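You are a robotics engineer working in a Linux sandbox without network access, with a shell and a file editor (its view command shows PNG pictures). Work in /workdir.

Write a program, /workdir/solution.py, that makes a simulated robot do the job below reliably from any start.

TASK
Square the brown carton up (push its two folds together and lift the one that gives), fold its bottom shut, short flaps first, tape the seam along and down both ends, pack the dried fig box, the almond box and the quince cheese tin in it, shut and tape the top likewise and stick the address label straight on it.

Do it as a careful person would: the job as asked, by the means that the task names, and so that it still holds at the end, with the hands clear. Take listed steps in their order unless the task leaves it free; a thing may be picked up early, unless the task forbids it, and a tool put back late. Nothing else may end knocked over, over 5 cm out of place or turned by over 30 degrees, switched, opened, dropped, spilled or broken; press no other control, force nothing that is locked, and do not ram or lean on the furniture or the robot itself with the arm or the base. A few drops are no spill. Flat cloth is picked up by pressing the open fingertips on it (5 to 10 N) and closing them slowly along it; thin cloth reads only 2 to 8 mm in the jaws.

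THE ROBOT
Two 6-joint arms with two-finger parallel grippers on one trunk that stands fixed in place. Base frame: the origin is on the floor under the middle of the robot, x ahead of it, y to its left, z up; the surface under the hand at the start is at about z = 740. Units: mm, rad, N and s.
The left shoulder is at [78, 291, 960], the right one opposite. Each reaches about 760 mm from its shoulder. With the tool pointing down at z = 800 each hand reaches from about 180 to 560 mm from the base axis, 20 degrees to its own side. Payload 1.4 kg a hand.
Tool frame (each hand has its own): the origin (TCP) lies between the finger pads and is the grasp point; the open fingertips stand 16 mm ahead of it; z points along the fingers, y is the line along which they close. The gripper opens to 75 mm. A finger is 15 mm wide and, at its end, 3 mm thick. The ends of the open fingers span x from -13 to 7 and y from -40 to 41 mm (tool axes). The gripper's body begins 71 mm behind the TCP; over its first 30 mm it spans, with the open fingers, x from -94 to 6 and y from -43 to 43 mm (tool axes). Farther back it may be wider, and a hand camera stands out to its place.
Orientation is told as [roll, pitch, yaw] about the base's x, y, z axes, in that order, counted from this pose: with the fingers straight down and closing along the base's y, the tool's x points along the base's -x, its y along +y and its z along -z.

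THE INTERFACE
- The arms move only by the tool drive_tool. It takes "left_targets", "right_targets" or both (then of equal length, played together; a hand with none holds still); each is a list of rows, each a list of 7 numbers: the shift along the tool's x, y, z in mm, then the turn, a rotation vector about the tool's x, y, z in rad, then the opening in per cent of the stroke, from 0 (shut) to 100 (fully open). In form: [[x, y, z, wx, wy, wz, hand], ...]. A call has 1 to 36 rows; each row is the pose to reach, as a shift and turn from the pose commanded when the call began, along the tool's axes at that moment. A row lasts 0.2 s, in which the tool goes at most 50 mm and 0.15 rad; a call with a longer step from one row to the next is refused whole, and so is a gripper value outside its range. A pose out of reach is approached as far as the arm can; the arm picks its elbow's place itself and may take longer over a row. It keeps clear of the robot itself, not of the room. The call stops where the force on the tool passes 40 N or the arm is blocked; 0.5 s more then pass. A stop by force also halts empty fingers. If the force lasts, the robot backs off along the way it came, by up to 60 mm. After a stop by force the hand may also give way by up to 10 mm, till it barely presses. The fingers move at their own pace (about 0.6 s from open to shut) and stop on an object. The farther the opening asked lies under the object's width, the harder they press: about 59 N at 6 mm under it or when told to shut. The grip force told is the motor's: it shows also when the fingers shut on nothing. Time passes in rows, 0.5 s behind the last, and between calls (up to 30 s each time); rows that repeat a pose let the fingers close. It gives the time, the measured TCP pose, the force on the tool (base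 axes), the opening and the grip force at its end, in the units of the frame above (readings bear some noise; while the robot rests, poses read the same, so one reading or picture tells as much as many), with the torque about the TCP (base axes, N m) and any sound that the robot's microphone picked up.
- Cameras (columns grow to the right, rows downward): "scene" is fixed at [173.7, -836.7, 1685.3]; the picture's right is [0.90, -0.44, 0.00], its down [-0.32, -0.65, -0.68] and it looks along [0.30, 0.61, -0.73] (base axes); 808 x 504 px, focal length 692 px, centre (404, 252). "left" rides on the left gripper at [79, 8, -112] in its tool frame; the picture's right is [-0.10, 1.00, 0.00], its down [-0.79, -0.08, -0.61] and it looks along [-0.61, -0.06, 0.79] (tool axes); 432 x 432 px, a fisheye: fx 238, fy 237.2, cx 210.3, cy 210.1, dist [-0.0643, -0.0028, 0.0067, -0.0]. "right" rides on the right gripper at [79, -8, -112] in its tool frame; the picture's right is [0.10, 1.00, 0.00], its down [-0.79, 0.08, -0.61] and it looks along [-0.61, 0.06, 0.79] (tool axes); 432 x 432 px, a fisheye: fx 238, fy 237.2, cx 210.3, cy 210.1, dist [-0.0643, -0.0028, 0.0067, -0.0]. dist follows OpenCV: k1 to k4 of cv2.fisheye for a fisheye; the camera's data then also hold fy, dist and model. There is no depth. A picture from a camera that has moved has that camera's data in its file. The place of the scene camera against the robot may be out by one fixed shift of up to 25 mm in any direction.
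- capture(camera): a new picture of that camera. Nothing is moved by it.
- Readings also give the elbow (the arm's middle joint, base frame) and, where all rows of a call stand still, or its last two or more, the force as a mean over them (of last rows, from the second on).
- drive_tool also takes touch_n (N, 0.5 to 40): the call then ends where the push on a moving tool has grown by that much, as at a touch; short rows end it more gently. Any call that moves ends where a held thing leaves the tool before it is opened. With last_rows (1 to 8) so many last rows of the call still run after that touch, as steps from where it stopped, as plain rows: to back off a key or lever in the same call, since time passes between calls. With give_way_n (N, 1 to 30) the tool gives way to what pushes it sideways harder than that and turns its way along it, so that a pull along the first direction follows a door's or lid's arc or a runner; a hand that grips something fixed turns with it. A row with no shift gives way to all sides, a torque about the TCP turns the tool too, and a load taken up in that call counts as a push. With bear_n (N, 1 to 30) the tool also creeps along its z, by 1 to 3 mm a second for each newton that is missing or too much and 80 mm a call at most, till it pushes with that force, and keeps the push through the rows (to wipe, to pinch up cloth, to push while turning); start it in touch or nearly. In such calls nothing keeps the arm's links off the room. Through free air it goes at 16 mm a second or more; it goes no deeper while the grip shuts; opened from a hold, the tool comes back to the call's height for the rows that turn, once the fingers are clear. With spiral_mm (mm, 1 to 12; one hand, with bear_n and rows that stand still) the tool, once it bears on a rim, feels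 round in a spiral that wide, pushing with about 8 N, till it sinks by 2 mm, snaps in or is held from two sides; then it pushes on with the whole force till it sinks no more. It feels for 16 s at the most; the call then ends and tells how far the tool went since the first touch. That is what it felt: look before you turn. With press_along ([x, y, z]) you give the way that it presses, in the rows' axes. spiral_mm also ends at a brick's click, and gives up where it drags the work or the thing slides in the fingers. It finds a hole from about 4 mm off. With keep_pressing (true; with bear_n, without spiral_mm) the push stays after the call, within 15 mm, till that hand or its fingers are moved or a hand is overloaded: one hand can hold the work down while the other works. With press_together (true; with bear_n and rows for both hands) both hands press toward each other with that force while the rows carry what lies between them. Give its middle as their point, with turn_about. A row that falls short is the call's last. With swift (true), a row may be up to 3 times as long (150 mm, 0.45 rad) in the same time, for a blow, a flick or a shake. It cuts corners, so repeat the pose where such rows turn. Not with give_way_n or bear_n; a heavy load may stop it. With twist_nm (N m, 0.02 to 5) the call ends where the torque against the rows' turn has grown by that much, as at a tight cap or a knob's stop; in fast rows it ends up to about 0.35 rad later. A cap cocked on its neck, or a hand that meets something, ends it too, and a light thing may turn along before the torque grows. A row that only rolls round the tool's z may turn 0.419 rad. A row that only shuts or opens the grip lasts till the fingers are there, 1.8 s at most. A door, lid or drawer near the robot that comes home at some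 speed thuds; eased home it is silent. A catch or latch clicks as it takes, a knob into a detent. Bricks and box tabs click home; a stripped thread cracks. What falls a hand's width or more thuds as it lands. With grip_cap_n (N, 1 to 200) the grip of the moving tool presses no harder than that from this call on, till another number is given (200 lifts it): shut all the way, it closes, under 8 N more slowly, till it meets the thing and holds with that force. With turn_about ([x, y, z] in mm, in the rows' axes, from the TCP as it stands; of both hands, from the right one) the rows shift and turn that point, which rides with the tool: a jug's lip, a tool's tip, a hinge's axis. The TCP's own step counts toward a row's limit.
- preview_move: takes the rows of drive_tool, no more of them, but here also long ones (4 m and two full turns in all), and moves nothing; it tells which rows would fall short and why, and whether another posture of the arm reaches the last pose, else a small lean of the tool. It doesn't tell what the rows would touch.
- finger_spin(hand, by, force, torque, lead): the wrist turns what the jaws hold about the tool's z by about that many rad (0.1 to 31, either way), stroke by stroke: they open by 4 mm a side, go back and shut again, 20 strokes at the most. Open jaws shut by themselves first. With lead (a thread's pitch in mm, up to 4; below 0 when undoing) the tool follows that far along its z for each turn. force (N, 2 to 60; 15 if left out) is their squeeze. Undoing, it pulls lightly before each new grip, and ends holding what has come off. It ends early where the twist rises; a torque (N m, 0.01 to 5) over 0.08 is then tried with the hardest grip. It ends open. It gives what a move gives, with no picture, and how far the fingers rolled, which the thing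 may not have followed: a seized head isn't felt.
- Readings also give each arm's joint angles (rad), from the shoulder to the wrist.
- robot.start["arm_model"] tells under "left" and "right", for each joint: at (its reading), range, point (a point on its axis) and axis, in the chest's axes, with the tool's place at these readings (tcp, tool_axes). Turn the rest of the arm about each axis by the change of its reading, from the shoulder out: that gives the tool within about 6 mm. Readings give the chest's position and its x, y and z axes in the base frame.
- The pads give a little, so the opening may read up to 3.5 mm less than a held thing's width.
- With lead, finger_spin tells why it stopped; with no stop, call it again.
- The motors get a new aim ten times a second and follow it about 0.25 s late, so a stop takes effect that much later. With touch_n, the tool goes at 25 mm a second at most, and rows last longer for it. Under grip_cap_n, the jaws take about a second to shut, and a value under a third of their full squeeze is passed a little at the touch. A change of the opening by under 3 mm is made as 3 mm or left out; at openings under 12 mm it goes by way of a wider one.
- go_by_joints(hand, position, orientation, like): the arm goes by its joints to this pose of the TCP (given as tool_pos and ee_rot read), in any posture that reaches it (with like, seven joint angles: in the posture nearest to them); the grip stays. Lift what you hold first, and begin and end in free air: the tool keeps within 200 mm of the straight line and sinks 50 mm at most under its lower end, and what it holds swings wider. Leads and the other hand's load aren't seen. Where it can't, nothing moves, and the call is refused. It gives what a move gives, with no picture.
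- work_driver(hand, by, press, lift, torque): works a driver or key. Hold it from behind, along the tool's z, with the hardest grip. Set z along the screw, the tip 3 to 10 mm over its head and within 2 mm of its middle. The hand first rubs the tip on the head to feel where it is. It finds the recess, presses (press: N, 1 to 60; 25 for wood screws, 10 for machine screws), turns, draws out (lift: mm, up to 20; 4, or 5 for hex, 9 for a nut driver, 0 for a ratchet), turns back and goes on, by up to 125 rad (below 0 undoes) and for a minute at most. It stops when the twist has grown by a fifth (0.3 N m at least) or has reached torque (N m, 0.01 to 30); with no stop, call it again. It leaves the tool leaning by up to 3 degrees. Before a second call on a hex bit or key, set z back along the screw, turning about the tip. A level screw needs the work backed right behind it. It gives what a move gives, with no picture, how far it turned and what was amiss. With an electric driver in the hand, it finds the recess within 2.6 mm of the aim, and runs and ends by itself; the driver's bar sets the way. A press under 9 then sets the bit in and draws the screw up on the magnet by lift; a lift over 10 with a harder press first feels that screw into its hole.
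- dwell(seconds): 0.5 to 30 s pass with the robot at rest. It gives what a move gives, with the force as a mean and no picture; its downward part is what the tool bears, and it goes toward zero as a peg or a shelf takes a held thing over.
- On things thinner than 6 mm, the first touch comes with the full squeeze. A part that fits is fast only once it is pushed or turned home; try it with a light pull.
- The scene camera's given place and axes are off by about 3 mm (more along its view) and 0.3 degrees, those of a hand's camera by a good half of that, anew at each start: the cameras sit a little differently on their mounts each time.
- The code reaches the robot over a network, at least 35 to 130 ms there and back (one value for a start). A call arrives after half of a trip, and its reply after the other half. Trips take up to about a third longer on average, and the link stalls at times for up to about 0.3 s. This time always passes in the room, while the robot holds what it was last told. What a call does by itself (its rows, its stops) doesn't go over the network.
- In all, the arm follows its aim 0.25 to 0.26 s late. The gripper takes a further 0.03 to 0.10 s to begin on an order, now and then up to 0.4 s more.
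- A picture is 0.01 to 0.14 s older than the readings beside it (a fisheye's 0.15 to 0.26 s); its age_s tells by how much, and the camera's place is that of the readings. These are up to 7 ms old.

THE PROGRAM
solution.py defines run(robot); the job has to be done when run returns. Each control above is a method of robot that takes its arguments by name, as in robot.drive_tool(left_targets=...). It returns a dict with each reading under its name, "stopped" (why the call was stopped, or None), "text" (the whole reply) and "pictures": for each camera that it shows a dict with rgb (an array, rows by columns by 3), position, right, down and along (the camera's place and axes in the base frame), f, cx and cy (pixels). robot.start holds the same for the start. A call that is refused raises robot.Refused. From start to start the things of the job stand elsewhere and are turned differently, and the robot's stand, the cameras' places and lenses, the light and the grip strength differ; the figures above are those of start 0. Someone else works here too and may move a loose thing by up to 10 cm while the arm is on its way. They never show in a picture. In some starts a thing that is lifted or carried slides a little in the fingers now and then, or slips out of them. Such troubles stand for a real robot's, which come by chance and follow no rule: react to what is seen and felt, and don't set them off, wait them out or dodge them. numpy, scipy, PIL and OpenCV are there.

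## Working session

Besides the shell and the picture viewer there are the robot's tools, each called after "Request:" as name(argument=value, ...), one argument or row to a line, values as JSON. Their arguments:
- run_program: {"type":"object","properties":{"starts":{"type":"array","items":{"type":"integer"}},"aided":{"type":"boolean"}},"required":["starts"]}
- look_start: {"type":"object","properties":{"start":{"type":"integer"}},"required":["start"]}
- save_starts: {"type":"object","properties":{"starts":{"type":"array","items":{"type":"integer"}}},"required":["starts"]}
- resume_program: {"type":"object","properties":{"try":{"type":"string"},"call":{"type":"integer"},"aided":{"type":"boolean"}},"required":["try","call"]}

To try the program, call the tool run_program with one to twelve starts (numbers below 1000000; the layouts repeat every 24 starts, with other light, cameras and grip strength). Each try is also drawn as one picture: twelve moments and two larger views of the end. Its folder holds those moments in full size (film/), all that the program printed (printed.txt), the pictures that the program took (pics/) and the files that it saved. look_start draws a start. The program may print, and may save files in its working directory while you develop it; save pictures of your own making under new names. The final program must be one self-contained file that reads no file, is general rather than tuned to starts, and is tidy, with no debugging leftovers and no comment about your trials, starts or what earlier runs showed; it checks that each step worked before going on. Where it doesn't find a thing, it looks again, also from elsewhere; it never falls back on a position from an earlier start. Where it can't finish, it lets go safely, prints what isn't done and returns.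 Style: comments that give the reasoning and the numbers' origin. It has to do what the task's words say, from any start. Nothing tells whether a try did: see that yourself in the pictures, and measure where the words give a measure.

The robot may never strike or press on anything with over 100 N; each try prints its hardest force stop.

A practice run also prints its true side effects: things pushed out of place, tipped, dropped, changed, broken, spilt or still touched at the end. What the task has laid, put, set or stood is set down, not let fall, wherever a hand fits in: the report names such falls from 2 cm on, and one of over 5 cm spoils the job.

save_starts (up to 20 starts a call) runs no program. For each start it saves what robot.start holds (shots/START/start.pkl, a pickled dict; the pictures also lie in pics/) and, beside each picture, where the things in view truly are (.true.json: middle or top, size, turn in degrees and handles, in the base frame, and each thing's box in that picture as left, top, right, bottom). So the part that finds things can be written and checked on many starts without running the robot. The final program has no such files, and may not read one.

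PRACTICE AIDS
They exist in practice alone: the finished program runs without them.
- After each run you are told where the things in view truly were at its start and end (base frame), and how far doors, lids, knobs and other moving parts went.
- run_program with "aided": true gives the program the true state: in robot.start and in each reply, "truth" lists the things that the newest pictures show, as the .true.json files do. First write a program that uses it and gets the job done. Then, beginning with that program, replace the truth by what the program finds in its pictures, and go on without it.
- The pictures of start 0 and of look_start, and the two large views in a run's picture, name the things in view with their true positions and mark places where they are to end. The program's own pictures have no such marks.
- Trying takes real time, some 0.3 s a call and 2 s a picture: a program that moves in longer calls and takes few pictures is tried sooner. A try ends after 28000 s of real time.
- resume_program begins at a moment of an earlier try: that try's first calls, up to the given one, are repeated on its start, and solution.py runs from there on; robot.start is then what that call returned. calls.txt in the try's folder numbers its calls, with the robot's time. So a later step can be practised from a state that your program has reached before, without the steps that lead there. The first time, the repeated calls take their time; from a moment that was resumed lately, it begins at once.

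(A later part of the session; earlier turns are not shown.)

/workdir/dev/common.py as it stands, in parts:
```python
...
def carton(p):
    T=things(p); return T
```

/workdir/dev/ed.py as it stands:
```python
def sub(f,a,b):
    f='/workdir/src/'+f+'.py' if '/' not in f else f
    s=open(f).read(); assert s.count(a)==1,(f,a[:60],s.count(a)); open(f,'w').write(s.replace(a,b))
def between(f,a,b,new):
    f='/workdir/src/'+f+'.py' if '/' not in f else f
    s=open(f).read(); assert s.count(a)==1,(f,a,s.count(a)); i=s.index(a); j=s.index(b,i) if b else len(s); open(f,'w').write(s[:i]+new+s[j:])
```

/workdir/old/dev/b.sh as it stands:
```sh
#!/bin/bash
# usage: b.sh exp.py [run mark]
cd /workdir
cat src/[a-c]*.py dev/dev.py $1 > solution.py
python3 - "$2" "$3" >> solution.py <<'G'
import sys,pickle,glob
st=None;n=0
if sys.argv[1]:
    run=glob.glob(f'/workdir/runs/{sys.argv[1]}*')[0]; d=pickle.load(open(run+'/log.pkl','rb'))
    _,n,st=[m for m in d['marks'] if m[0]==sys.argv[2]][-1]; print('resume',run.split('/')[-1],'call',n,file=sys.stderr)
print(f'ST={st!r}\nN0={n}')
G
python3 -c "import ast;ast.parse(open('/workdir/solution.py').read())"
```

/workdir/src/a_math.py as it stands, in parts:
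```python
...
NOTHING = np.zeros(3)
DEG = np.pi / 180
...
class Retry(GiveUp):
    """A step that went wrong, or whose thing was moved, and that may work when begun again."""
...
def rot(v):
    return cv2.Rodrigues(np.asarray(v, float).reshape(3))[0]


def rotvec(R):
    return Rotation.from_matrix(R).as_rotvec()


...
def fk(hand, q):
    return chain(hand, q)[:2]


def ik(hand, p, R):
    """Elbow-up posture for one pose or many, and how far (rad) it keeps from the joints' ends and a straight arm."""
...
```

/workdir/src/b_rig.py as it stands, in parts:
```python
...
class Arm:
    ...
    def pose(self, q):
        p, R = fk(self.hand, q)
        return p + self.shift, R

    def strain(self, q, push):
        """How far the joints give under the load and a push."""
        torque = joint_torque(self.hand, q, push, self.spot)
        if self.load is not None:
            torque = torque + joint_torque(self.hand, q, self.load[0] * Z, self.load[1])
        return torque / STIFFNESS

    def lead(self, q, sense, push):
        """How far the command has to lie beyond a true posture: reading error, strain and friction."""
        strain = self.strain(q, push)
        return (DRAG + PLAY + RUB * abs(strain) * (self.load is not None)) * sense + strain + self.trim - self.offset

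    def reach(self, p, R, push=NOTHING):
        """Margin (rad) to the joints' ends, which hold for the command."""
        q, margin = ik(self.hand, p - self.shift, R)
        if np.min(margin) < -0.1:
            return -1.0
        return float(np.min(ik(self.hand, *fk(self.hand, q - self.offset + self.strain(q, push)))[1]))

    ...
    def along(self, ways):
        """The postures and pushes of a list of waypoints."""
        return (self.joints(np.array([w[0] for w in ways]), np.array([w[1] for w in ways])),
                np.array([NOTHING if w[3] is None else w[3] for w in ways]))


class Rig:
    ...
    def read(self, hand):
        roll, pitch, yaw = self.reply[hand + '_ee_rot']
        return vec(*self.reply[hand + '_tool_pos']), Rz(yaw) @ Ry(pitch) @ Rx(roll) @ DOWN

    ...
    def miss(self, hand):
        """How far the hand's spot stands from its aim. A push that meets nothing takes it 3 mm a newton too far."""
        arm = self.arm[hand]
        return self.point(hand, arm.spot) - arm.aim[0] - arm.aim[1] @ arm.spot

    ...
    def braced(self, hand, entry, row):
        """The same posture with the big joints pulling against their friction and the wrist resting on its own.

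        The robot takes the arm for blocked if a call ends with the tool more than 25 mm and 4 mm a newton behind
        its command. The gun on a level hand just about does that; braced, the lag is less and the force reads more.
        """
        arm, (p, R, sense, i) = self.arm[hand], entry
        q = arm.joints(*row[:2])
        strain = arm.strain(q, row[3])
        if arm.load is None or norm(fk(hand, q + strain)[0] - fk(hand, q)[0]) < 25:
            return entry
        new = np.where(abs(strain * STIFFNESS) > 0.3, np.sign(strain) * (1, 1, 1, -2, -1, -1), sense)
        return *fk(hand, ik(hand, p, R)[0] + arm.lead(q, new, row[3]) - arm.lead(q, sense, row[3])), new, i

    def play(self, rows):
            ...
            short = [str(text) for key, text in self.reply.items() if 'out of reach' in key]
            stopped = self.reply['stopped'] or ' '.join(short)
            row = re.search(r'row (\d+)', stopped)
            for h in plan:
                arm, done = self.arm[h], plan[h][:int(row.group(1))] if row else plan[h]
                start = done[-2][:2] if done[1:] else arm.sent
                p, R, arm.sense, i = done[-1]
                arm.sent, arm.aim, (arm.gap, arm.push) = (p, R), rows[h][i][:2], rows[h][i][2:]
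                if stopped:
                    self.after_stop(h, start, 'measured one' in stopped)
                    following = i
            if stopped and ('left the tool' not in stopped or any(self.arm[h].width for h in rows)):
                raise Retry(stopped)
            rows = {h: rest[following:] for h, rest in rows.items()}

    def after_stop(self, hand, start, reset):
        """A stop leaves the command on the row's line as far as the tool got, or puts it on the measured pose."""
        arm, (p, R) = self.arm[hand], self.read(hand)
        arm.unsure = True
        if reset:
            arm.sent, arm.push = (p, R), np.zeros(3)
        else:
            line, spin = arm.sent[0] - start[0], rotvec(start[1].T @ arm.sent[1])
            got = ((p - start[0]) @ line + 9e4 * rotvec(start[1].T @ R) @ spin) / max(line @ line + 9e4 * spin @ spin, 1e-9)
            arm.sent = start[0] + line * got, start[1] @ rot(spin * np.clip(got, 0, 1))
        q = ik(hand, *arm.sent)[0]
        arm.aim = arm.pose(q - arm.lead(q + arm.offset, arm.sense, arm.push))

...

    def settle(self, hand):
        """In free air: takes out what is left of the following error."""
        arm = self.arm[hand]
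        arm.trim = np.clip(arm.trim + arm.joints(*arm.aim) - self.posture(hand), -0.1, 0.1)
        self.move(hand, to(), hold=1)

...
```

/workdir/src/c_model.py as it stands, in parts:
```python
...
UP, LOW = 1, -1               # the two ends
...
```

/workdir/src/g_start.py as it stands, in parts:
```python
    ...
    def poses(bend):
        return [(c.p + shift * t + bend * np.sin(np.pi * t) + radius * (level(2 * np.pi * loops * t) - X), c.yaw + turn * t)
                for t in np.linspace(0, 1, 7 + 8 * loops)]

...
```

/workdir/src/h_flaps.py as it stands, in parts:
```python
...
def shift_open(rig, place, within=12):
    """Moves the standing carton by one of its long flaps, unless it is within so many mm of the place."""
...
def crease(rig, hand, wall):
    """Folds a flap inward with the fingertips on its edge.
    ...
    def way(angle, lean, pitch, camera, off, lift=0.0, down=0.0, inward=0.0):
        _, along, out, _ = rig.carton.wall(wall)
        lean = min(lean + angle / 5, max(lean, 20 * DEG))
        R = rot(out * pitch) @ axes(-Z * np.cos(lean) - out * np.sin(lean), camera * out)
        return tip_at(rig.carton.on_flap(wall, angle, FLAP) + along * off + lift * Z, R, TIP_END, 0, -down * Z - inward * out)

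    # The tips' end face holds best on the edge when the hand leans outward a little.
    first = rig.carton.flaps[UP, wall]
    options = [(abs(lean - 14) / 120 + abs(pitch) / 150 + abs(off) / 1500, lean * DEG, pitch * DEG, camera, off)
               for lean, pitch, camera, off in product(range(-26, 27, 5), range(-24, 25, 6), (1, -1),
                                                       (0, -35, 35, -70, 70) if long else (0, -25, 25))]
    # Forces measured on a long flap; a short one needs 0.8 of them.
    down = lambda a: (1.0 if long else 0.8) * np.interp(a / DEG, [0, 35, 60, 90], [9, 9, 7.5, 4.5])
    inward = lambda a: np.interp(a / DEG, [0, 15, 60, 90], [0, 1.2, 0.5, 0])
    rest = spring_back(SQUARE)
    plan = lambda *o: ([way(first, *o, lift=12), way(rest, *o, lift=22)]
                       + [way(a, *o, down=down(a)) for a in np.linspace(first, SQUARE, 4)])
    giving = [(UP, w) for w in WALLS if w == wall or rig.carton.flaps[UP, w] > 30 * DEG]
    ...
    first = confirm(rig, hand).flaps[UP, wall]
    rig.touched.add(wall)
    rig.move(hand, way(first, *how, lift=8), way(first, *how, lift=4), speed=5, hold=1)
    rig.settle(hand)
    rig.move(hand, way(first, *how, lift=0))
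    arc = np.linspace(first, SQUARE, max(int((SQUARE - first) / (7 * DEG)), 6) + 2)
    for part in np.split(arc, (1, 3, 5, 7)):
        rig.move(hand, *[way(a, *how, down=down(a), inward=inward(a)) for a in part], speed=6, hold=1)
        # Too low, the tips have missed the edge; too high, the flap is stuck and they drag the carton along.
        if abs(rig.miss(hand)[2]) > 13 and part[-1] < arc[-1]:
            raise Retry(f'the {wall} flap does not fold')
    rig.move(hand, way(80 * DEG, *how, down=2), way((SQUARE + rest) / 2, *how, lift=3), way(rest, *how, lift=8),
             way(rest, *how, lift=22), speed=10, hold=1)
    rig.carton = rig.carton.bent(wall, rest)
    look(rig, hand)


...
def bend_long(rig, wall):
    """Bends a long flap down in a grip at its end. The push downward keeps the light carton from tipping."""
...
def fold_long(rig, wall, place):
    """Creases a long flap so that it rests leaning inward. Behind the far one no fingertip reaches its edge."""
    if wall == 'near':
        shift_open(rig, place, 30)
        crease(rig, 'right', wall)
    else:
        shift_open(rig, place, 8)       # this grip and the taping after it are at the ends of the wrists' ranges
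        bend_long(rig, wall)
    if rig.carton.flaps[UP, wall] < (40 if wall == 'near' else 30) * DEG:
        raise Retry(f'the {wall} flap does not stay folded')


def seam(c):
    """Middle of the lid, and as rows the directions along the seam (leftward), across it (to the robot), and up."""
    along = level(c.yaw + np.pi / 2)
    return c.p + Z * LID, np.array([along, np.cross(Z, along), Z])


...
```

```bash
cd /workdir && cp -r src old/src_081 && cat > /tmp/e.py <<'E'
exec(open('dev/ed.py').read())
sub('src/b_rig.py','''        """The same posture with the big joints pulling against their friction and the wrist resting on its own.

        The robot takes the arm for blocked if a call ends with the tool more than 25 mm and 4 mm a newton behind
        its command. The gun on a level hand just about does that; braced, the lag is less and the force reads more.
        """''','''        """The same posture with the elbow pulling against its friction, and shoulder and wrist resting on theirs.

        The robot may take the arm for blocked if a call ends with the tool more than 25 mm and 4 mm a newton behind
        its command. The gun on a level hand just about does that; braced, the lag is less and the force reads more.
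        """''')
sub('src/b_rig.py','np.sign(strain) * (1, 1, 1, -2, -1, -1)','np.sign(strain) * (1, -1.3, 1.3, -2.5, -1, -1)')
sub('src/b_rig.py','''                if stopped:
                    self.after_stop(h, start, 'measured one' in stopped)
                    following = i
''','''                if stopped:
                    self.after_stop(h, start)
                    following = i
            if 'measured one' in stopped:
                self.after_reset()
''')
between('src/b_rig.py','    def after_stop(','    def settle(','''    def after_stop(self, hand, start):
        """A stop leaves the command on the row's line as far as the tool got (0.1 rad count as 30 mm)."""
        arm, (p, R) = self.arm[hand], self.read(hand)
        line, spin = arm.sent[0] - start[0], rotvec(start[1].T @ arm.sent[1])
        got = ((p - start[0]) @ line + 9e4 * rotvec(start[1].T @ R) @ spin) / max(line @ line + 9e4 * spin @ spin, 1e-9)
        arm.guess_command(ik(hand, start[0] + line * got, start[1] @ rot(spin * np.clip(got, 0, 1)))[0])

    def after_reset(self):
        """Some stops put the commands of both hands on their measured poses. A load then sags by 3/4 of its strain."""
        for hand, arm in self.arm.items():
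            q, arm.push = ik(hand, *self.read(hand))[0], NOTHING
            arm.guess_command(q + 0.75 * arm.strain(q, NOTHING))

''')
sub('src/b_rig.py','''    def reach(self, p, R, push=NOTHING):''','''    def guess_command(self, q):
        self.unsure, self.sent = True, fk(self.hand, q)
        self.aim = self.pose(q - self.lead(q + self.offset, self.sense, self.push))

    def reach(self, p, R, push=NOTHING):''')
sub('src/h_flaps.py','''    options = [(abs(lean - 14) / 120 + abs(pitch) / 150 + abs(off) / 1500, lean * DEG, pitch * DEG, camera, off)
               for lean, pitch, camera, off in product(range(-26, 27, 5), range(-24, 25, 6), (1, -1),''','''    options = [(max((14 - lean) / 120, (lean - 14) / 40) + abs(pitch) / 150 + abs(off) / 1500, lean * DEG, pitch * DEG, camera, off)
               for lean, pitch, camera, off in product(range(-26, 25, 5), range(-24, 25, 3), (1, -1),''')
sub('src/h_flaps.py','''        # Too low, the tips have missed the edge; too high, the flap is stuck and they drag the carton along.
        if abs(rig.miss(hand)[2]) > 13 and part[-1] < arc[-1]:
            raise Retry(f'the {wall} flap does not fold')
''','''        # Too high, the flap is stuck and the tips drag the carton along. Too low, they have slipped off the edge,
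        # which only matters while the flap is steep: later they fold it by its face.
        high = rig.miss(hand)[2]
        if (high > 13 and part[-1] < arc[-1]) or (high < -13 and part[0] < 22 * DEG):
            raise Retry(f'the {wall} flap does not fold')
''')
between('src/h_flaps.py','''    if wall == 'near':
        shift_open(rig, place, 30)''','def seam(','''    is_folded = lambda: rig.carton.flaps[UP, wall] > (40 if wall == 'near' else 30) * DEG
    # The far flap's grip and the taping after it are at the ends of the wrists' ranges.
    if not is_folded():
        shift_open(rig, place, 30 if wall == 'near' else 8)
        crease(rig, 'right', wall) if wall == 'near' else bend_long(rig, wall)
    if not is_folded():
        raise Retry(f'the {wall} flap does not stay folded')


''')
E
python3 /tmp/e.py; cat dev/ed.py; grep -n "feel(" src/*.py dev/dev.py dev/fake.py; sed -n '/^def fold_long/,/^def seam/p' src/h_flaps.py
```

```text
def sub(f,a,b):
    f='/workdir/src/'+f+'.py' if '/' not in f else f
    s=open(f).read(); assert s.count(a)==1,(f,a[:60],s.count(a)); open(f,'w').write(s.replace(a,b))
def between(f,a,b,new):
    f='/workdir/src/'+f+'.py' if '/' not in f else f
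    s=open(f).read(); assert s.count(a)==1,(f,a,s.count(a)); i=s.index(a); j=s.index(b,i) if b else len(s); open(f,'w').write(s[:i]+new+s[j:])
def fold_long(rig, wall, place):
    """Creases a long flap so that it rests leaning inward. Behind the far one no fingertip reaches its edge."""
    is_folded = lambda: rig.carton.flaps[UP, wall] > (40 if wall == 'near' else 30) * DEG
    # The far flap's grip and the taping after it are at the ends of the wrists' ranges.
    if not is_folded():
        shift_open(rig, place, 30 if wall == 'near' else 8)
        crease(rig, 'right', wall) if wall == 'near' else bend_long(rig, wall)
    if not is_folded():
        raise Retry(f'the {wall} flap does not stay folded')


def seam(c):
```

```bash
cd /workdir && wc -l src/*.py && cat dev/b.sh && ls runs | tail -5 && cat src/m_job.py
```

```text
   210 src/a_math.py
   444 src/b_rig.py
    95 src/c_model.py
   228 src/d_eye.py
   277 src/e_find.py
   149 src/f_look.py
   382 src/g_start.py
   232 src/h_flaps.py
   275 src/i_tape.py
    81 src/j_turn.py
    80 src/k_pack.py
   112 src/l_label.py
    57 src/m_job.py
  2622 total
#!/bin/bash
# usage: b.sh exp.py|stage [run mark]
cd /workdir
if [ -f "$1" ]; then cat src/[a-w]*.py dev/dev.py dev/z3.py $1 > solution.py; else (cat src/[a-w]*.py dev/dev.py dev/z3.py; echo "def exp(g): real(g) if '$1'=='real' else stages(g,'$1')") > solution.py; fi
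python3 - "$2" "$3" >> solution.py <<'G'
import sys,pickle,glob
st=None;n=0
if sys.argv[1]:
    run=glob.glob(f'/workdir/runs/{sys.argv[1]}' if 'start' in sys.argv[1] else f'/workdir/runs/{sys.argv[1]}*')[0]; d=pickle.load(open(run+'/log.pkl','rb'))
    _,n,st=[m for m in d['marks'] if m[0]==sys.argv[2]][-1]; print('resume',run.split('/')[-1],'call',n,file=sys.stderr)
import os; print(f'ST={st!r}\nN0={n}\nPEEK={os.environ.get("PEEK","").split()}')
G
python3 -c "import ast;ast.parse(open('/workdir/solution.py').read())"
081_start46
081_start47
082_start28
083_start28
084_start28


# ---------------------------------------------------------------- the job

# The carton's places (x, y and yaw), chosen for the arms' reach.
BOTTOM = vec(452, -94), 5 * DEG
LEFT_PACKS = vec(425, 20), -14 * DEG
TOP = vec(461, -110), 4.5 * DEG

STEPS = [('find the things', survey),
         ('square the carton up', open_carton),
         ('fold its bottom shut', fold_flaps, BOTTOM),
         ('tape the bottom', seal, BOTTOM),
         ('turn the carton over', turn_over),
         ('pack the fig box', pack, 'fig', LEFT_PACKS),
         ('pack the almond box', pack, 'almond', LEFT_PACKS),
         ('pack the tin', pack, 'tin', TOP),
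         ('fold the top shut', fold_flaps, TOP),
         ('tape the top', seal, TOP),
         ('stick the label on', stick_label)]


@persistent
def clear_hands(rig):
    """Sets down what the hands still hold, and takes them away from the work."""
    for hand in HANDS:
        put_back(rig, hand)
        rig.arm[hand].empty()
    rig.rest(*HANDS)


def attempt(rig, step, *args):
    """Whether a step worked. If not, it says why and frees the hands."""
    try:
        step(rig, *args)
        return True
    except (GiveUp, rig.robot.Refused) as trouble:
        print(f'Stopped: {trouble}.')
    for hand in HANDS:
        with suppress(GiveUp, rig.robot.Refused):
            rig.back_off(hand)
    return False


def run(robot):
    cv2.setNumThreads(1)
    rig, undone = Rig(robot), []
    for what, step, *args in STEPS:
        if undone or not attempt(rig, step, *args):
            undone.append(what)
    if undone:
        attempt(rig, clear_hands)
    if 'gun' in rig.homes and not attempt(rig, return_gun):
        undone.append('put the tape gun back')
    if not attempt(rig, clear_hands):
        undone.append('clear the hands')
    print('Not done: ' + '; '.join(undone) if undone else 'The parcel is packed, taped and labelled.')
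```

```bash
cd /workdir && cat src/a_math.py src/b_rig.py
```

```text
import re
from contextlib import suppress
from copy import copy
from functools import wraps
from itertools import product

import cv2
import numpy as np
from scipy import ndimage
from scipy.optimize import least_squares
from scipy.spatial.transform import Rotation

# ---------------------------------------------------------------- geometry (mm, rad, N; base frame)

X, Y, Z = np.eye(3)
NOTHING = np.zeros(3)
DEG = np.pi / 180
TABLE = 740.0
DOWN = np.diag([-1.0, 1.0, -1.0])       # tool axes with the fingers straight down
HANDS = ('left', 'right')
SIDE = {'left': 1, 'right': -1}
OTHER = {'left': 'right', 'right': 'left'}


class GiveUp(Exception):
    """A step that cannot be done; the text says which."""


class Retry(GiveUp):
    """A step that went wrong, or whose thing was moved, and that may work when begun again."""


def vec(*a):
    return np.array(a, float)


def norm(v):
    return float(np.linalg.norm(v))


def unit(v):
    return np.asarray(v, float) / np.linalg.norm(v)


def wrap(a, period=2 * np.pi):
    return (a + period / 2) % period - period / 2


def rot(v):
    return cv2.Rodrigues(np.asarray(v, float).reshape(3))[0]


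def rotvec(R):
    return Rotation.from_matrix(R).as_rotvec()


def about(axis, angle):
    """Turn about base axis 0, 1 or 2; an array of angles gives an array of matrices."""
    angle = np.asarray(angle, float)
    R = np.zeros(angle.shape + (3, 3))
    i, j = (axis + 1) % 3, (axis + 2) % 3
    R[..., axis, axis] = 1
    R[..., i, i] = R[..., j, j] = np.cos(angle)
    R[..., j, i] = np.sin(angle)
    R[..., i, j] = -np.sin(angle)
    return R


def Rx(a):
    return about(0, a)


def Ry(a):
    return about(1, a)


def Rz(a):
    return about(2, a)


def heading(v):
    return float(np.arctan2(v[1], v[0]))


def level(a):
    return vec(np.cos(a), np.sin(a), 0)


def axes(z, x):
    """Tool axes with the fingers along z and the camera's side as near to x as can be."""
    z = unit(z)
    x = unit(x - z * np.dot(x, z))
    return np.column_stack([x, np.cross(z, x), z])


# ---------------------------------------------------------------- the arms

# Link lengths and joint ranges, reduced from robot.start["arm_model"]; the right arm mirrors the left.
SHOULDER, UPPER, FORE, FORE_TILT, WRIST = 20.0, 264.0, 252.4, 0.2395, 74.0
WRIST_TO_TCP = vec(44.2, 0, 166)
RANGE = np.array([[-2.583, 3.019], [-1.535, 2.059], [0.035, 3.054], [-1.535, 1.535], [0.035, 3.106], [-2.059, 2.059]])


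def mount(hand):
    return vec(60, 300 * SIDE[hand], 960)


def chain(hand, q):
    """TCP, tool axes, and a point on each joint's axis with that axis. Takes one posture or many."""
    s, q = SIDE[hand], np.moveaxis(np.asarray(q, float), -1, 0)
    A = Rz(-s * q[0])
    B = A @ Ry(q[1] + q[2] + q[3])
    C = B @ Rx(-s * (q[4] - np.pi / 2))
    R = C @ Rz(-s * q[5])
    shoulder = mount(hand) + A[..., 0] * SHOULDER
    elbow = shoulder + (A @ Ry(q[1]))[..., 2] * UPPER
    fore = elbow + (A @ Ry(q[1] + q[2] - FORE_TILT))[..., 2] * FORE
    wrist = fore + B[..., 2] * WRIST
    points = np.stack([0 * wrist + mount(hand), shoulder, elbow, fore, wrist, wrist], -2)
    turns = np.stack([-s * A[..., 2], A[..., 1], A[..., 1], A[..., 1], -s * B[..., 0], -s * C[..., 2]], -2)
    return wrist + R @ WRIST_TO_TCP, R, points, turns


def fk(hand, q):
    return chain(hand, q)[:2]


def ik(hand, p, R):
    """Elbow-up posture for one pose or many, and how far (rad) it keeps from the joints' ends and a straight arm."""
    s = SIDE[hand]
    w = p - R @ WRIST_TO_TCP - mount(hand)
    swing = np.arctan2(w[..., 1], w[..., 0])
    z = np.einsum('...ji,...j->...i', Rz(swing), R[..., 2])
    aside = np.arcsin(np.clip(-z[..., 1], -1, 1))
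    pitch = np.arctan2(z[..., 0], z[..., 2])
    pitch = np.where(pitch < -np.pi / 2, pitch + 2 * np.pi, pitch)
    out = np.hypot(w[..., 0], w[..., 1]) - SHOULDER - WRIST * np.sin(pitch)
    up = w[..., 2] - WRIST * np.cos(pitch)
    far = np.hypot(out, up)
    bend = np.arccos(np.clip((far ** 2 - UPPER ** 2 - FORE ** 2) / (2 * UPPER * FORE), -1, 1))
    q2 = np.arctan2(out, up) - np.arctan2(FORE * np.sin(bend), UPPER + FORE * np.cos(bend))
    q3 = bend + FORE_TILT
    M = np.swapaxes(Rz(swing) @ Ry(pitch) @ Rx(aside), -1, -2) @ R
    q = np.stack([-s * swing, q2, q3, pitch - q2 - q3, np.pi / 2 - s * aside,
                  -s * np.arctan2(M[..., 1, 0], M[..., 0, 0])], -1)
    margin = np.minimum(q - RANGE[:, 0], RANGE[:, 1] - q).min(-1)
    margin = np.minimum(margin, 1.4 - np.abs(aside))        # the wrist is singular at a quarter turn aside
    return q, np.minimum(margin, bend - 0.25 - np.maximum(far - UPPER - FORE, 0) / 100)


def joint_torque(hand, q, force, point):
    """N m at each joint that make the tool push with this force at this point (tool frame)."""
    p, R, points, turns = chain(hand, q)
    return np.einsum('...ij,...j->...i', np.cross(turns, (p + R @ point)[..., None, :] - points), force) / 1000


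# ---------------------------------------------------------------- what could collide

def finger_balls():
    """One finger as balls (x, y from its inner face, z, radius): a fin that widens toward the tool's -x."""
    balls = []
    for z, back, r in ((13.5, -10, 2.2), (8, -15, 2.8), (0, -22, 4), (-10, -31, 5.2), (-21, -43, 6.5),
                       (-33, -62, 8.5), (-44, -85, 9), (-58, -96, 12)):
        count = int(np.clip((6 - back) / (2.4 * r), 2, 4))
        balls += [(x, r, z, r) for x in np.linspace(back + r, 6 - r, count)]
    return np.array(balls)


FINGER = finger_balls()
PALM = np.array([(x, y, -72, 13) for x in (-82, -57, -32, -7) for y in (-30, 0, 30)]      # slide plate
                + [(-44, 0, z, 32) for z in (-105, -130, -160)] + [(-82, 0, -92, 14)]     # motor
                + [(x, 0, -117, 8) for x in (0, 20, 40, 60)] + [(87, 0, -121, 20)])       # camera on its rod


def arm_balls(hand, q, gap, held=None):
    """Centres (..., n, 3) and radii of balls that cover the arm, the shoulder last; held adds balls in the tool frame."""
    p, R, points, turns = chain(hand, q)
    fingers = FINGER + vec(0, gap / 2, 0, 0)
    tool = np.vstack([fingers, fingers * vec(1, -1, 1, 1), PALM] + ([] if held is None else [held]))
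    shoulder, elbow, fore, wrist = (points[..., i, :] for i in range(1, 5))
    knee = elbow + np.cross((fore - elbow) / FORE, turns[..., 1, :]) * 55      # the forearm is cranked at the elbow
    motor = -SIDE[hand] * turns[..., 4, :]
    links = ([(wrist - motor * 55, 38), ((fore + wrist) / 2, 36)]
             + [(knee + (fore - knee) * t, 38) for t in (1, 0.85, 0.7, 0.55, 0.4)] + [(knee + (fore - elbow) * 0.21, 56), (elbow, 56)]
             + [(shoulder + (elbow - shoulder) * t, 42) for t in (0.75, 0.5, 0.25, 0)])
    centres = np.concatenate([p[..., None, :] + np.einsum('...ij,kj->...ki', R, tool[:, :3]),
                              np.stack([c for c, _ in links], -2)], -2)
    return centres, np.r_[tool[:, 3], [r for _, r in links]]


class Box:
    """A block in the room: its middle, its axes as columns, and its full size."""

    def __init__(self, centre, R, size):
        self.centre, self.R, self.half = np.asarray(centre, float), R, np.asarray(size, float) / 2

    def distance(self, points):
        d = np.abs((points - self.centre) @ self.R) - self.half
        return np.linalg.norm(np.maximum(d, 0), axis=-1) + np.minimum(d.max(-1), 0)

    def corners(self):
        signs = np.array([(i, j, k) for i in (-1, 1) for j in (-1, 1) for k in (-1, 1)])
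        return self.centre + signs * self.half @ self.R.T


def apart(a, b):
    """For each posture of the balls a, the least gap to any of the balls b."""
    centres, radii = b[0].reshape(-1, 3), np.broadcast_to(b[1], b[0].shape[:-1]).ravel()
    d2 = (a[0] ** 2).sum(-1)[..., None] + (centres ** 2).sum(-1) - 2 * a[0] @ centres.T
    return (np.sqrt(np.maximum(d2, 0)) - radii - a[1][:, None]).min((-1, -2))


# ---------------------------------------------------------------- moving the arms

# Measured by reversing each joint in free air: how far it stays behind its command, and its play behind the reading.
DRAG = vec(0.28, 0.62, 0.52, 0.33, 0.48, 0.40) * DEG
PLAY = vec(0.18, 0.03, 0.03, 0.03, 0.06, 0.09) * DEG
RUB = vec(0, 0, 0, 0.11, 0.11, 0.11)         # the share of a carried load that adds to the wrist's friction
STIFFNESS = vec(80, 80, 80, 10, 10, 10)      # N m/rad, from the give under known loads
TIP = vec(-1, 0, 16)                         # middle of the fingertips, tool frame
OPEN = 75.0
STAND = Box((-50, 0, 600), np.eye(3), (450, 1000, 600))     # the plate that carries the arms


def to(p=None, R=None, gap=None, push=None):
    """A waypoint: TCP, tool axes, opening (mm) and the force to press with; None keeps what was."""
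    return [p, R, gap, push]


def tip_at(point, R, spot=TIP, gap=None, push=None):
    """The waypoint that puts a spot of the tool (or of what it holds) on a point."""
    return to(point - R @ spot, R, gap, push)


def backed(way, by, gap=None):
    """The waypoint this far back along the fingers."""
    return to(way[0] - by * way[1][:, 2], way[1], gap)


HIGH = to(vec(330, 440, 1280), axes(vec(1, 0.3, -0.3), -Z))       # where the left hand lets the right arm pass under it


def camera_axes(data):
    return np.column_stack([data['right'], data['down'], data['along']])


class Arm:
    """What is known of one arm. All poses but `sent` are true ones, with the reading errors taken out."""

    def __init__(self, hand):
        self.hand = hand
        self.offset, self.shift, self.eye = np.zeros(6), np.zeros(3), np.zeros(6)     # joints, base, camera mount
        self.fixing = None              # the camera's place and axes in the tool frame, as told
        self.wood = (0.3, 0.6, 85)      # the table's redness, yellowness and brightness in this hand's camera
        self.sense = np.zeros(6)        # the way each joint last moved, -1 to 1
        self.trim = np.zeros(6)         # what is left of the following error
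        self.gap, self.push, self.spot = OPEN, np.zeros(3), TIP
        self.load = None                # weight (N) and its place in the tool frame
        self.holding = self.held = None     # a held thing's name, and balls that cover it
        self.grip = None                # the hand's pose in that thing's frame
        self.width = None               # the opening on a held thing
        self.aim = self.sent = None
        self.unsure = False             # a stop has left the robot's command only roughly known

    def empty(self):
        self.load = self.holding = self.held = self.width = None
        self.spot = TIP

    def joints(self, p, R):
        return ik(self.hand, p - self.shift, R)[0]

    def pose(self, q):
        p, R = fk(self.hand, q)
        return p + self.shift, R

    def strain(self, q, push):
        """How far the joints give under the load and a push."""
        torque = joint_torque(self.hand, q, push, self.spot)
        if self.load is not None:
            torque = torque + joint_torque(self.hand, q, self.load[0] * Z, self.load[1])
        return torque / STIFFNESS

    def lead(self, q, sense, push):
        """How far the command has to lie beyond a true posture: reading error, strain and friction."""
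        strain = self.strain(q, push)
        return (DRAG + PLAY + RUB * abs(strain) * (self.load is not None)) * sense + strain + self.trim - self.offset

    def guess_command(self, q):
        self.unsure, self.sent = True, fk(self.hand, q)
        self.aim = self.pose(q - self.lead(q + self.offset, self.sense, self.push))

    def reach(self, p, R, push=NOTHING):
        """Margin (rad) to the joints' ends, which hold for the command."""
        q, margin = ik(self.hand, p - self.shift, R)
        if np.min(margin) < -0.1:
            return -1.0
        return float(np.min(ik(self.hand, *fk(self.hand, q - self.offset + self.strain(q, push)))[1]))

    def balls(self, q, gap=None):
        gap = self.gap if gap is None else gap
        centres, radii = arm_balls(self.hand, q, max(gap, self.width or 0), self.held)
        return centres + self.shift, radii

    def commanded(self, q, push, gap=None):
        """The arm as the robot's own guard sees it, which refuses rows that bring the two within some 15 mm."""
        return arm_balls(self.hand, q - self.offset + self.strain(q, push), self.gap if gap is None else gap)

    def along(self, ways):
        """The postures and pushes of a list of waypoints."""
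        return (self.joints(np.array([w[0] for w in ways]), np.array([w[1] for w in ways])),
                np.array([NOTHING if w[3] is None else w[3] for w in ways]))


class Rig:
    """Both arms, driven in true poses, and the things that free moves keep away from."""

    def __init__(self, robot):
        self.robot, self.reply = robot, robot.start
        self.carton, self.table, self.things = None, None, {}
        self.homes = {}                 # where each thing lay when it was first lifted
        self.touched = set()            # the flaps that may have been bent since they were last seen
        self.arm = {h: Arm(h) for h in HANDS}
        self.rng = np.random.default_rng(0)
        for h in HANDS:
            self.arm[h].sent = self.arm[h].aim = p, R = self.read(h)
            self.arm[h].fixing = (self.reply['pictures'][h]['position'] - p) @ R, R.T @ camera_axes(self.reply['pictures'][h])

    def read(self, hand):
        roll, pitch, yaw = self.reply[hand + '_ee_rot']
        return vec(*self.reply[hand + '_tool_pos']), Rz(yaw) @ Ry(pitch) @ Rx(roll) @ DOWN

    def posture(self, hand):
        arm = self.arm[hand]
        return ik(hand, *self.read(hand))[0] + arm.offset - PLAY * arm.sense

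    def at(self, hand):
        return self.arm[hand].pose(self.posture(hand))

    def point(self, hand, spot=TIP):
        p, R = self.at(hand)
        return p + R @ spot

    def miss(self, hand):
        """How far the hand's spot stands from its aim. A push that meets nothing takes it 3 mm a newton too far."""
        arm = self.arm[hand]
        return self.point(hand, arm.spot) - arm.aim[0] - arm.aim[1] @ arm.spot

    def opening(self, hand):
        return self.reply[hand + '_grip_width']

    def wait(self, seconds):
        self.reply = self.robot.dwell(seconds=seconds)

    def check_grip(self, hand, what):
        """The pads give, so a held thing reads up to 3.5 mm narrower than it is."""
        if not -min(6, 0.8 * self.arm[hand].width) < self.opening(hand) - self.arm[hand].width < 5:
            raise Retry(f'the {what} is not in the {hand} hand')

    def grip(self, hand, gap, cap=200):
        self.reply = self.robot.drive_tool(**{hand + '_targets': [[0, 0, 0, 0, 0, 0, gap / OPEN * 100]]},
                                           grip_cap_n=cap)
        self.arm[hand].gap = gap

    def steps(self, ways, speed, turn):
        """Cuts the waypoints of one or both hands into rows that keep in step."""
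        rows = {h: [] for h in ways}
        last = {h: [*self.arm[h].aim, self.arm[h].gap, self.arm[h].push] for h in ways}
< truncated lines 368-381 >
...25, turn=0.1, hold=0):
        """Straight moves through the waypoints; speed (mm) and turn (rad) are per row."""
        ways = {h: w for h, w in zip(HANDS, (left, right)) if w is not None}
        rows = self.steps(ways, speed, turn)
        self.play({h: r + r[-1:] * hold for h, r in rows.items()})

    def move(self, hand, *ways, **options):
        self.go(**{hand: list(ways)}, **options)

    def shift(self, hand, by, **options):
        self.move(hand, to(self.arm[hand].aim[0] + by), **options)

    def commands(self, rows):
        """For each row: the pose to send, the joints' sense, and its number. A step that the lead makes too long is split."""
        plan = {h: [] for h in rows}
        state = {h: (self.arm[h].joints(*self.arm[h].aim), self.arm[h].sense, ik(h, *self.arm[h].sent)[0])
                 for h in rows}
        for i in range(min(35, *map(len, rows.values()))):
            new, parts = {}, 1
            for h, (before, sense, sent) in state.items():
                q = self.arm[h].joints(*rows[h][i][:2])
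                sense = np.clip(sense + (q - before) / (0.15 * DEG), -1, 1)
                new[h] = q, sense, q + self.arm[h].lead(q, sense, rows[h][i][3])
                (p0, R0), (p1, R1) = fk(h, sent), fk(h, new[h][2])
                parts = max(parts, int(np.ceil(max(norm(p1 - p0) / 47, norm(rotvec(R0.T @ R1)) / 0.125))))
            for h in rows:
                plan[h] += [(*fk(h, q), new[h][1], i) for q in np.linspace(state[h][2], new[h][2], parts + 1)[1:]]
            state = new
        return plan

    def braced(self, hand, entry, row):
        """The same posture with the elbow pulling against its friction, and shoulder and wrist resting on theirs.

        The robot may take the arm for blocked if a call ends with the tool more than 25 mm and 4 mm a newton behind
        its command. The gun on a level hand just about does that; braced, the lag is less and the force reads more.
        """
        arm, (p, R, sense, i) = self.arm[hand], entry
        q = arm.joints(*row[:2])
        strain = arm.strain(q, row[3])
        if arm.load is None or norm(fk(hand, q + strain)[0] - fk(hand, q)[0]) < 25:
            return entry
        new = np.where(abs(strain * STIFFNESS) > 0.3, np.sign(strain) * (1, -1.3, 1.3, -2.5, -1, -1), sense)
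        return *fk(hand, ik(hand, p, R)[0] + arm.lead(q, new, row[3]) - arm.lead(q, sense, row[3])), new, i

    def play(self, rows):
        """Sends the rows. A stop ends the step, but for the robot's notice that something has left an empty hand."""
        while all(rows.values()):
            plan, targets = self.commands(rows), {}
            # A call ends before it has turned by 1.9 rad, where rotation vectors stop adding up well.
            count = min(35, *(np.argmax([norm(rotvec(self.arm[h].sent[1].T @ R)) > 1.9 for _, R, *_ in plan[h]] + [True])
                              for h in plan))
            for h in plan:
                following = plan[h][count][3] if plan[h][count:] else plan[h][-1][3] + 1
                plan[h] = plan[h][:count]
                if any(self.arm[k].load for k in plan):
                    plan[h].append(self.braced(h, plan[h][-1], rows[h][plan[h][-1][3]]))
                p0, R0 = self.arm[h].sent
                targets[h + '_targets'] = [[*R0.T @ (p - p0), *rotvec(R0.T @ R), rows[h][i][2] / OPEN * 100]
                                           for p, R, _, i in plan[h]]
            self.reply = self.robot.drive_tool(**targets)
            short = [str(text) for key, text in self.reply.items() if 'out of reach' in key]
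            stopped = self.reply['stopped'] or ' '.join(short)
            row = re.search(r'row (\d+)', stopped)
            for h in plan:
                arm, done = self.arm[h], plan[h][:int(row.group(1))] if row else plan[h]
                start = done[-2][:2] if done[1:] else arm.sent
                p, R, arm.sense, i = done[-1]
                arm.sent, arm.aim, (arm.gap, arm.push) = (p, R), rows[h][i][:2], rows[h][i][2:]
                if stopped:
                    self.after_stop(h, start)
                    following = i
            if 'measured one' in stopped:
                self.after_reset()
            if stopped and ('left the tool' not in stopped or any(self.arm[h].width for h in rows)):
                raise Retry(stopped)
            rows = {h: rest[following:] for h, rest in rows.items()}

    def after_stop(self, hand, start):
        """A stop leaves the command on the row's line as far as the tool got (0.1 rad count as 30 mm)."""
        arm, (p, R) = self.arm[hand], self.read(hand)
        line, spin = arm.sent[0] - start[0], rotvec(start[1].T @ arm.sent[1])
        got = ((p - start[0]) @ line + 9e4 * rotvec(start[1].T @ R) @ spin) / max(line @ line + 9e4 * spin @ spin, 1e-9)
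        arm.guess_command(ik(hand, start[0] + line * got, start[1] @ rot(spin * np.clip(got, 0, 1)))[0])

    def after_reset(self):
        """Some stops put the commands of both hands on their measured poses. A load then sags by 3/4 of its strain."""
        for hand, arm in self.arm.items():
            q, arm.push = ik(hand, *self.read(hand))[0], NOTHING
            arm.guess_command(q + 0.75 * arm.strain(q, NOTHING))

    def settle(self, hand):
        """In free air: takes out what is left of the following error."""
        arm = self.arm[hand]
        arm.trim = np.clip(arm.trim + arm.joints(*arm.aim) - self.posture(hand), -0.1, 0.1)
        self.move(hand, to(), hold=1)

    def anchor(self, hand):
        """In free air: sets the robot's command to a known pose, as all rows count from it."""
        arm = self.arm[hand]
        with suppress(self.robot.Refused):
            self.reply = self.robot.go_by_joints(hand=hand, position=arm.sent[0].tolist(), like=self.reply[hand + '_joint angles'],
                                                 orientation=Rotation.from_matrix(arm.sent[1] @ DOWN).as_euler('xyz').tolist())
            arm.unsure = False

    # -- free moves

    def room(self, without=()):
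        """The boxes of the carton's boards and of all things on the table, but for the named ones."""
        without = [*without, *(arm.holding for arm in self.arm.values())]
        boxes = [box for name, box in self.things.items() if name not in without]
        return boxes + (self.carton.boxes(without) if self.carton else [])

    def clearance(self, hand, q, boxes, gap=None, other=True, push=NOTHING):
        """For each posture, the least gap to the table, the stand, the boxes and, with a margin, the other arm.

        other is True for the other arm where it stands, or the waypoints that it is going to pass.
        """
        arm, mate = self.arm[hand], self.arm[OTHER[hand]]
        centres, radii = arm.balls(q, gap)
        gaps = [centres[..., 2] - radii - TABLE] + [b.distance(centres) - radii for b in boxes]
        least = np.minimum(np.min(gaps, 0).min(-1), (STAND.distance(centres - arm.shift) - radii)[..., :-2].min(-1))
        if other:
            ways = [to(*mate.aim, mate.gap, mate.push)] if other is True else other
            theirs, pushes = mate.along(ways)
            least = np.min([least, apart((centres, radii), mate.balls(theirs, ways[0][2])) - 10,
                            apart(arm.commanded(q, push, gap), mate.commanded(theirs, pushes, ways[0][2])) - 20], 0)
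        return least

    def judge(self, hand, ways, boxes, gap=None, other=True):
        """Least joint margin (rad) and least gap (mm) over a list of waypoints."""
        q, push = self.arm[hand].along(ways)
        reach = self.arm[hand].reach(np.array([w[0] for w in ways]), np.array([w[1] for w in ways]), push)
        return reach, float(self.clearance(hand, q, boxes, gap, other, push).min()) if reach >= 0 else -1e3

    def choose(self, hand, options, plan, boxes, gap=None, room=8, other=True):
        """The option whose waypoints leave 0.15 rad at the joints and `room` mm around the arm, or come nearest.

        Each option begins with its cost, in shares of these margins; `plan` makes the waypoints of the rest.
        Returns the share that is reached, and the option.
        """
        best = -np.inf, -np.inf, None
        for cost, *option in sorted(options, key=lambda o: o[0]):
            if 1 - cost <= best[0]:
                break
            reach, clear = self.judge(hand, plan(*option), boxes, gap, other)
            share = min(reach / 0.15, clear / room, 1)
            if share - cost > best[0]:
                best = share - cost, share, option
        return best[1:]

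    def route(self, hand, goal, gap):
        """A path in joint space that keeps 20 mm off everything, or less close to its two ends."""
        arm, boxes = self.arm[hand], self.room()
        start = arm.joints(*arm.aim)
        ends = [(q, float(self.clearance(hand, q, boxes, gap))) for q in (start, goal)]
        reach = min(0.03, arm.reach(*arm.aim) - 1e-3, arm.reach(*arm.pose(goal)) - 1e-3)

        def free(a, b):
            q = np.linspace(a, b, int(np.abs(b - a).max() / 0.03) + 2)
            need = np.min([np.full(len(q), 20.0)] + [c - 1 + 15 * np.abs(q - e).max(1) for e, c in ends], 0)
            p, R = arm.pose(q)
            return (np.abs(arm.joints(p, R) - q).max() < 1e-3 and arm.reach(p, R) >= reach
                    and bool((self.clearance(hand, q, boxes, gap) >= need).all()))

        if free(start, goal):
            return [start, goal]
        # Two trees grow toward each other (RRT-connect); the path is then cut short.
        trees = [[(start, None)], [(goal, None)]]
        low, high = np.minimum(start, goal) - 0.7, np.maximum(start, goal) + 0.7
        for attempt in range(1500):
            mine, theirs = trees[attempt % 2], trees[1 - attempt % 2]
            wish = self.rng.uniform(np.maximum(low, RANGE[:, 0]), np.minimum(high, RANGE[:, 1]))
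            near = min(mine, key=lambda node: norm(node[0] - wish))
            new = near[0] + (wish - near[0]) * min(1, self.rng.uniform(0.08, 0.6) / norm(wish - near[0]))
            if not free(near[0], new):
                continue
            mine.append((new, near))
            meet = min(theirs, key=lambda node: norm(node[0] - new))
            if free(new, meet[0]):
                break
        else:
            raise Retry(f'the {hand} arm finds no free way')
        halves = []
        for node in ((mine[-1], meet) if attempt % 2 == 0 else (meet, mine[-1])):
            halves.append([])
            while node:
                halves[-1].append(node[0])
                node = node[1]
        path = halves[0][::-1] + halves[1]
        for _ in range(40):
            i, j = sorted(self.rng.integers(0, len(path) - 1, 2))
            a, b = (path[k] + (path[k + 1] - path[k]) * self.rng.random() for k in (i, j))
            if i < j and free(a, b):
                path = path[:i + 1] + [a, b] + path[j + 1:]
        return path

    def travel(self, hand, way, pace=1.0):
        """Takes one hand to a waypoint through free air. The fingers open only there, where room was planned for them."""
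        arm = self.arm[hand]
        gap = arm.gap if way[2] is None else way[2]
        if arm.reach(way[0], way[1]) < 0.02:
            raise GiveUp(f'the {hand} arm cannot reach {np.round(way[0])}')
        if arm.unsure:
            self.anchor(hand)
        arm.trim = np.zeros(6)
        path = self.route(hand, arm.joints(way[0], way[1]), arm.gap)
        fine = np.vstack([np.linspace(a, b, 40) for a, b in zip(path, path[1:])])
        p, R = arm.pose(fine)
        turn = np.linalg.norm(Rotation.from_matrix(np.swapaxes(R[:-1], 1, 2) @ R[1:]).as_rotvec(), axis=1)
        # Rows of 36 mm or 0.11 rad leave room for the lead under the call's limits; the ends are eased.
        cost = np.r_[0, np.cumsum(np.maximum(np.linalg.norm(np.diff(p, axis=0), axis=1) / 36, turn / 0.11))] / pace
        share = np.r_[0.5, np.ones(max(int(np.ceil(cost[-1] - 1.1)), 0)), 0.6]
        marks = np.cumsum(share) / share.sum() * cost[-1]
        p, R = arm.pose(np.column_stack([np.interp(marks, cost, column) for column in fine.T]))
        rows = [(a, b, min(gap, arm.gap), NOTHING) for a, b in zip(p, R)]
        self.play({hand: rows + [(p[-1], R[-1], gap, NOTHING)] * int(gap > arm.gap)})

    def come(self, hand, way):
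        """Travels to a waypoint and comes to rest exactly there."""
        self.travel(hand, way)
        self.settle(hand)

    def rest(self, *hands):
        """Takes the hands to their own sides, above all things and out of each other's way."""
        for hand in hands:
            place = vec(310, 330 * SIDE[hand], 985)
            if norm(self.arm[hand].aim[0] - place) > 30:
                self.travel(hand, to(place, DOWN, self.arm[hand].gap if self.arm[hand].width else OPEN))

    def back_off(self, hand):
        """After trouble: stops pressing, lets go of any flap, and takes the straight way out that has most room."""
        arm = self.arm[hand]
        if arm.width and self.opening(hand) < arm.width - 8:
            if arm.holding in self.things:        # it has slipped out, and is looked for under the hand first
                thing = self.things[arm.holding]
                below = self.point(hand, arm.load[1])
                self.things[arm.holding] = thing.at(vec(*below[:2], thing.p[2]), thing.yaw)
            arm.empty()
        elif arm.width and not arm.holding:
            arm.empty()
            self.grip(hand, 35)
        arm.trim, (p, R) = np.zeros(6), self.at(hand)
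        ways = [[to(p + unit(d) * far, R) for far in (15, 35, 60)]
                for d in [Z, -R[:, 2]] + [lift * Z + level(a) for lift in (0.3, 1.5) for a in np.arange(8) * np.pi / 4]]
        room = lambda way: sum(min(self.judge(hand, [w], self.room())[1], 30) for w in way)
        if self.clearance(hand, self.posture(hand), self.room()) < 15 or arm.push.any():
            self.move(hand, to(push=NOTHING), max(ways, key=room)[-1], speed=10)


def persistent(step):
    """Lets a step begin again when it meets trouble. Each step starts from what was last seen."""
    @wraps(step)
    def tries(rig, *args):
        for _ in range(5):
            try:
                return step(rig, *args)
            except Retry as trouble:
                last = trouble
                recover(rig)
        raise GiveUp(str(last))
    return tries


def recover(rig):
    """Frees both hands and looks at the carton. A hand that is stopped again gets another turn."""
    for _ in range(3):
        for hand in HANDS * 2:
            with suppress(Retry):
                rig.back_off(hand)
        with suppress(Retry):
            if rig.arm['right'].aim[0][1] > 50:       # it lies under the left arm, which has to make way first
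                rig.travel('left', HIGH)
                rig.rest('right')
            return look(rig, 'left' if rig.arm['right'].holding or rig.arm['left'].aim[0][1] < 200 else 'right')
```

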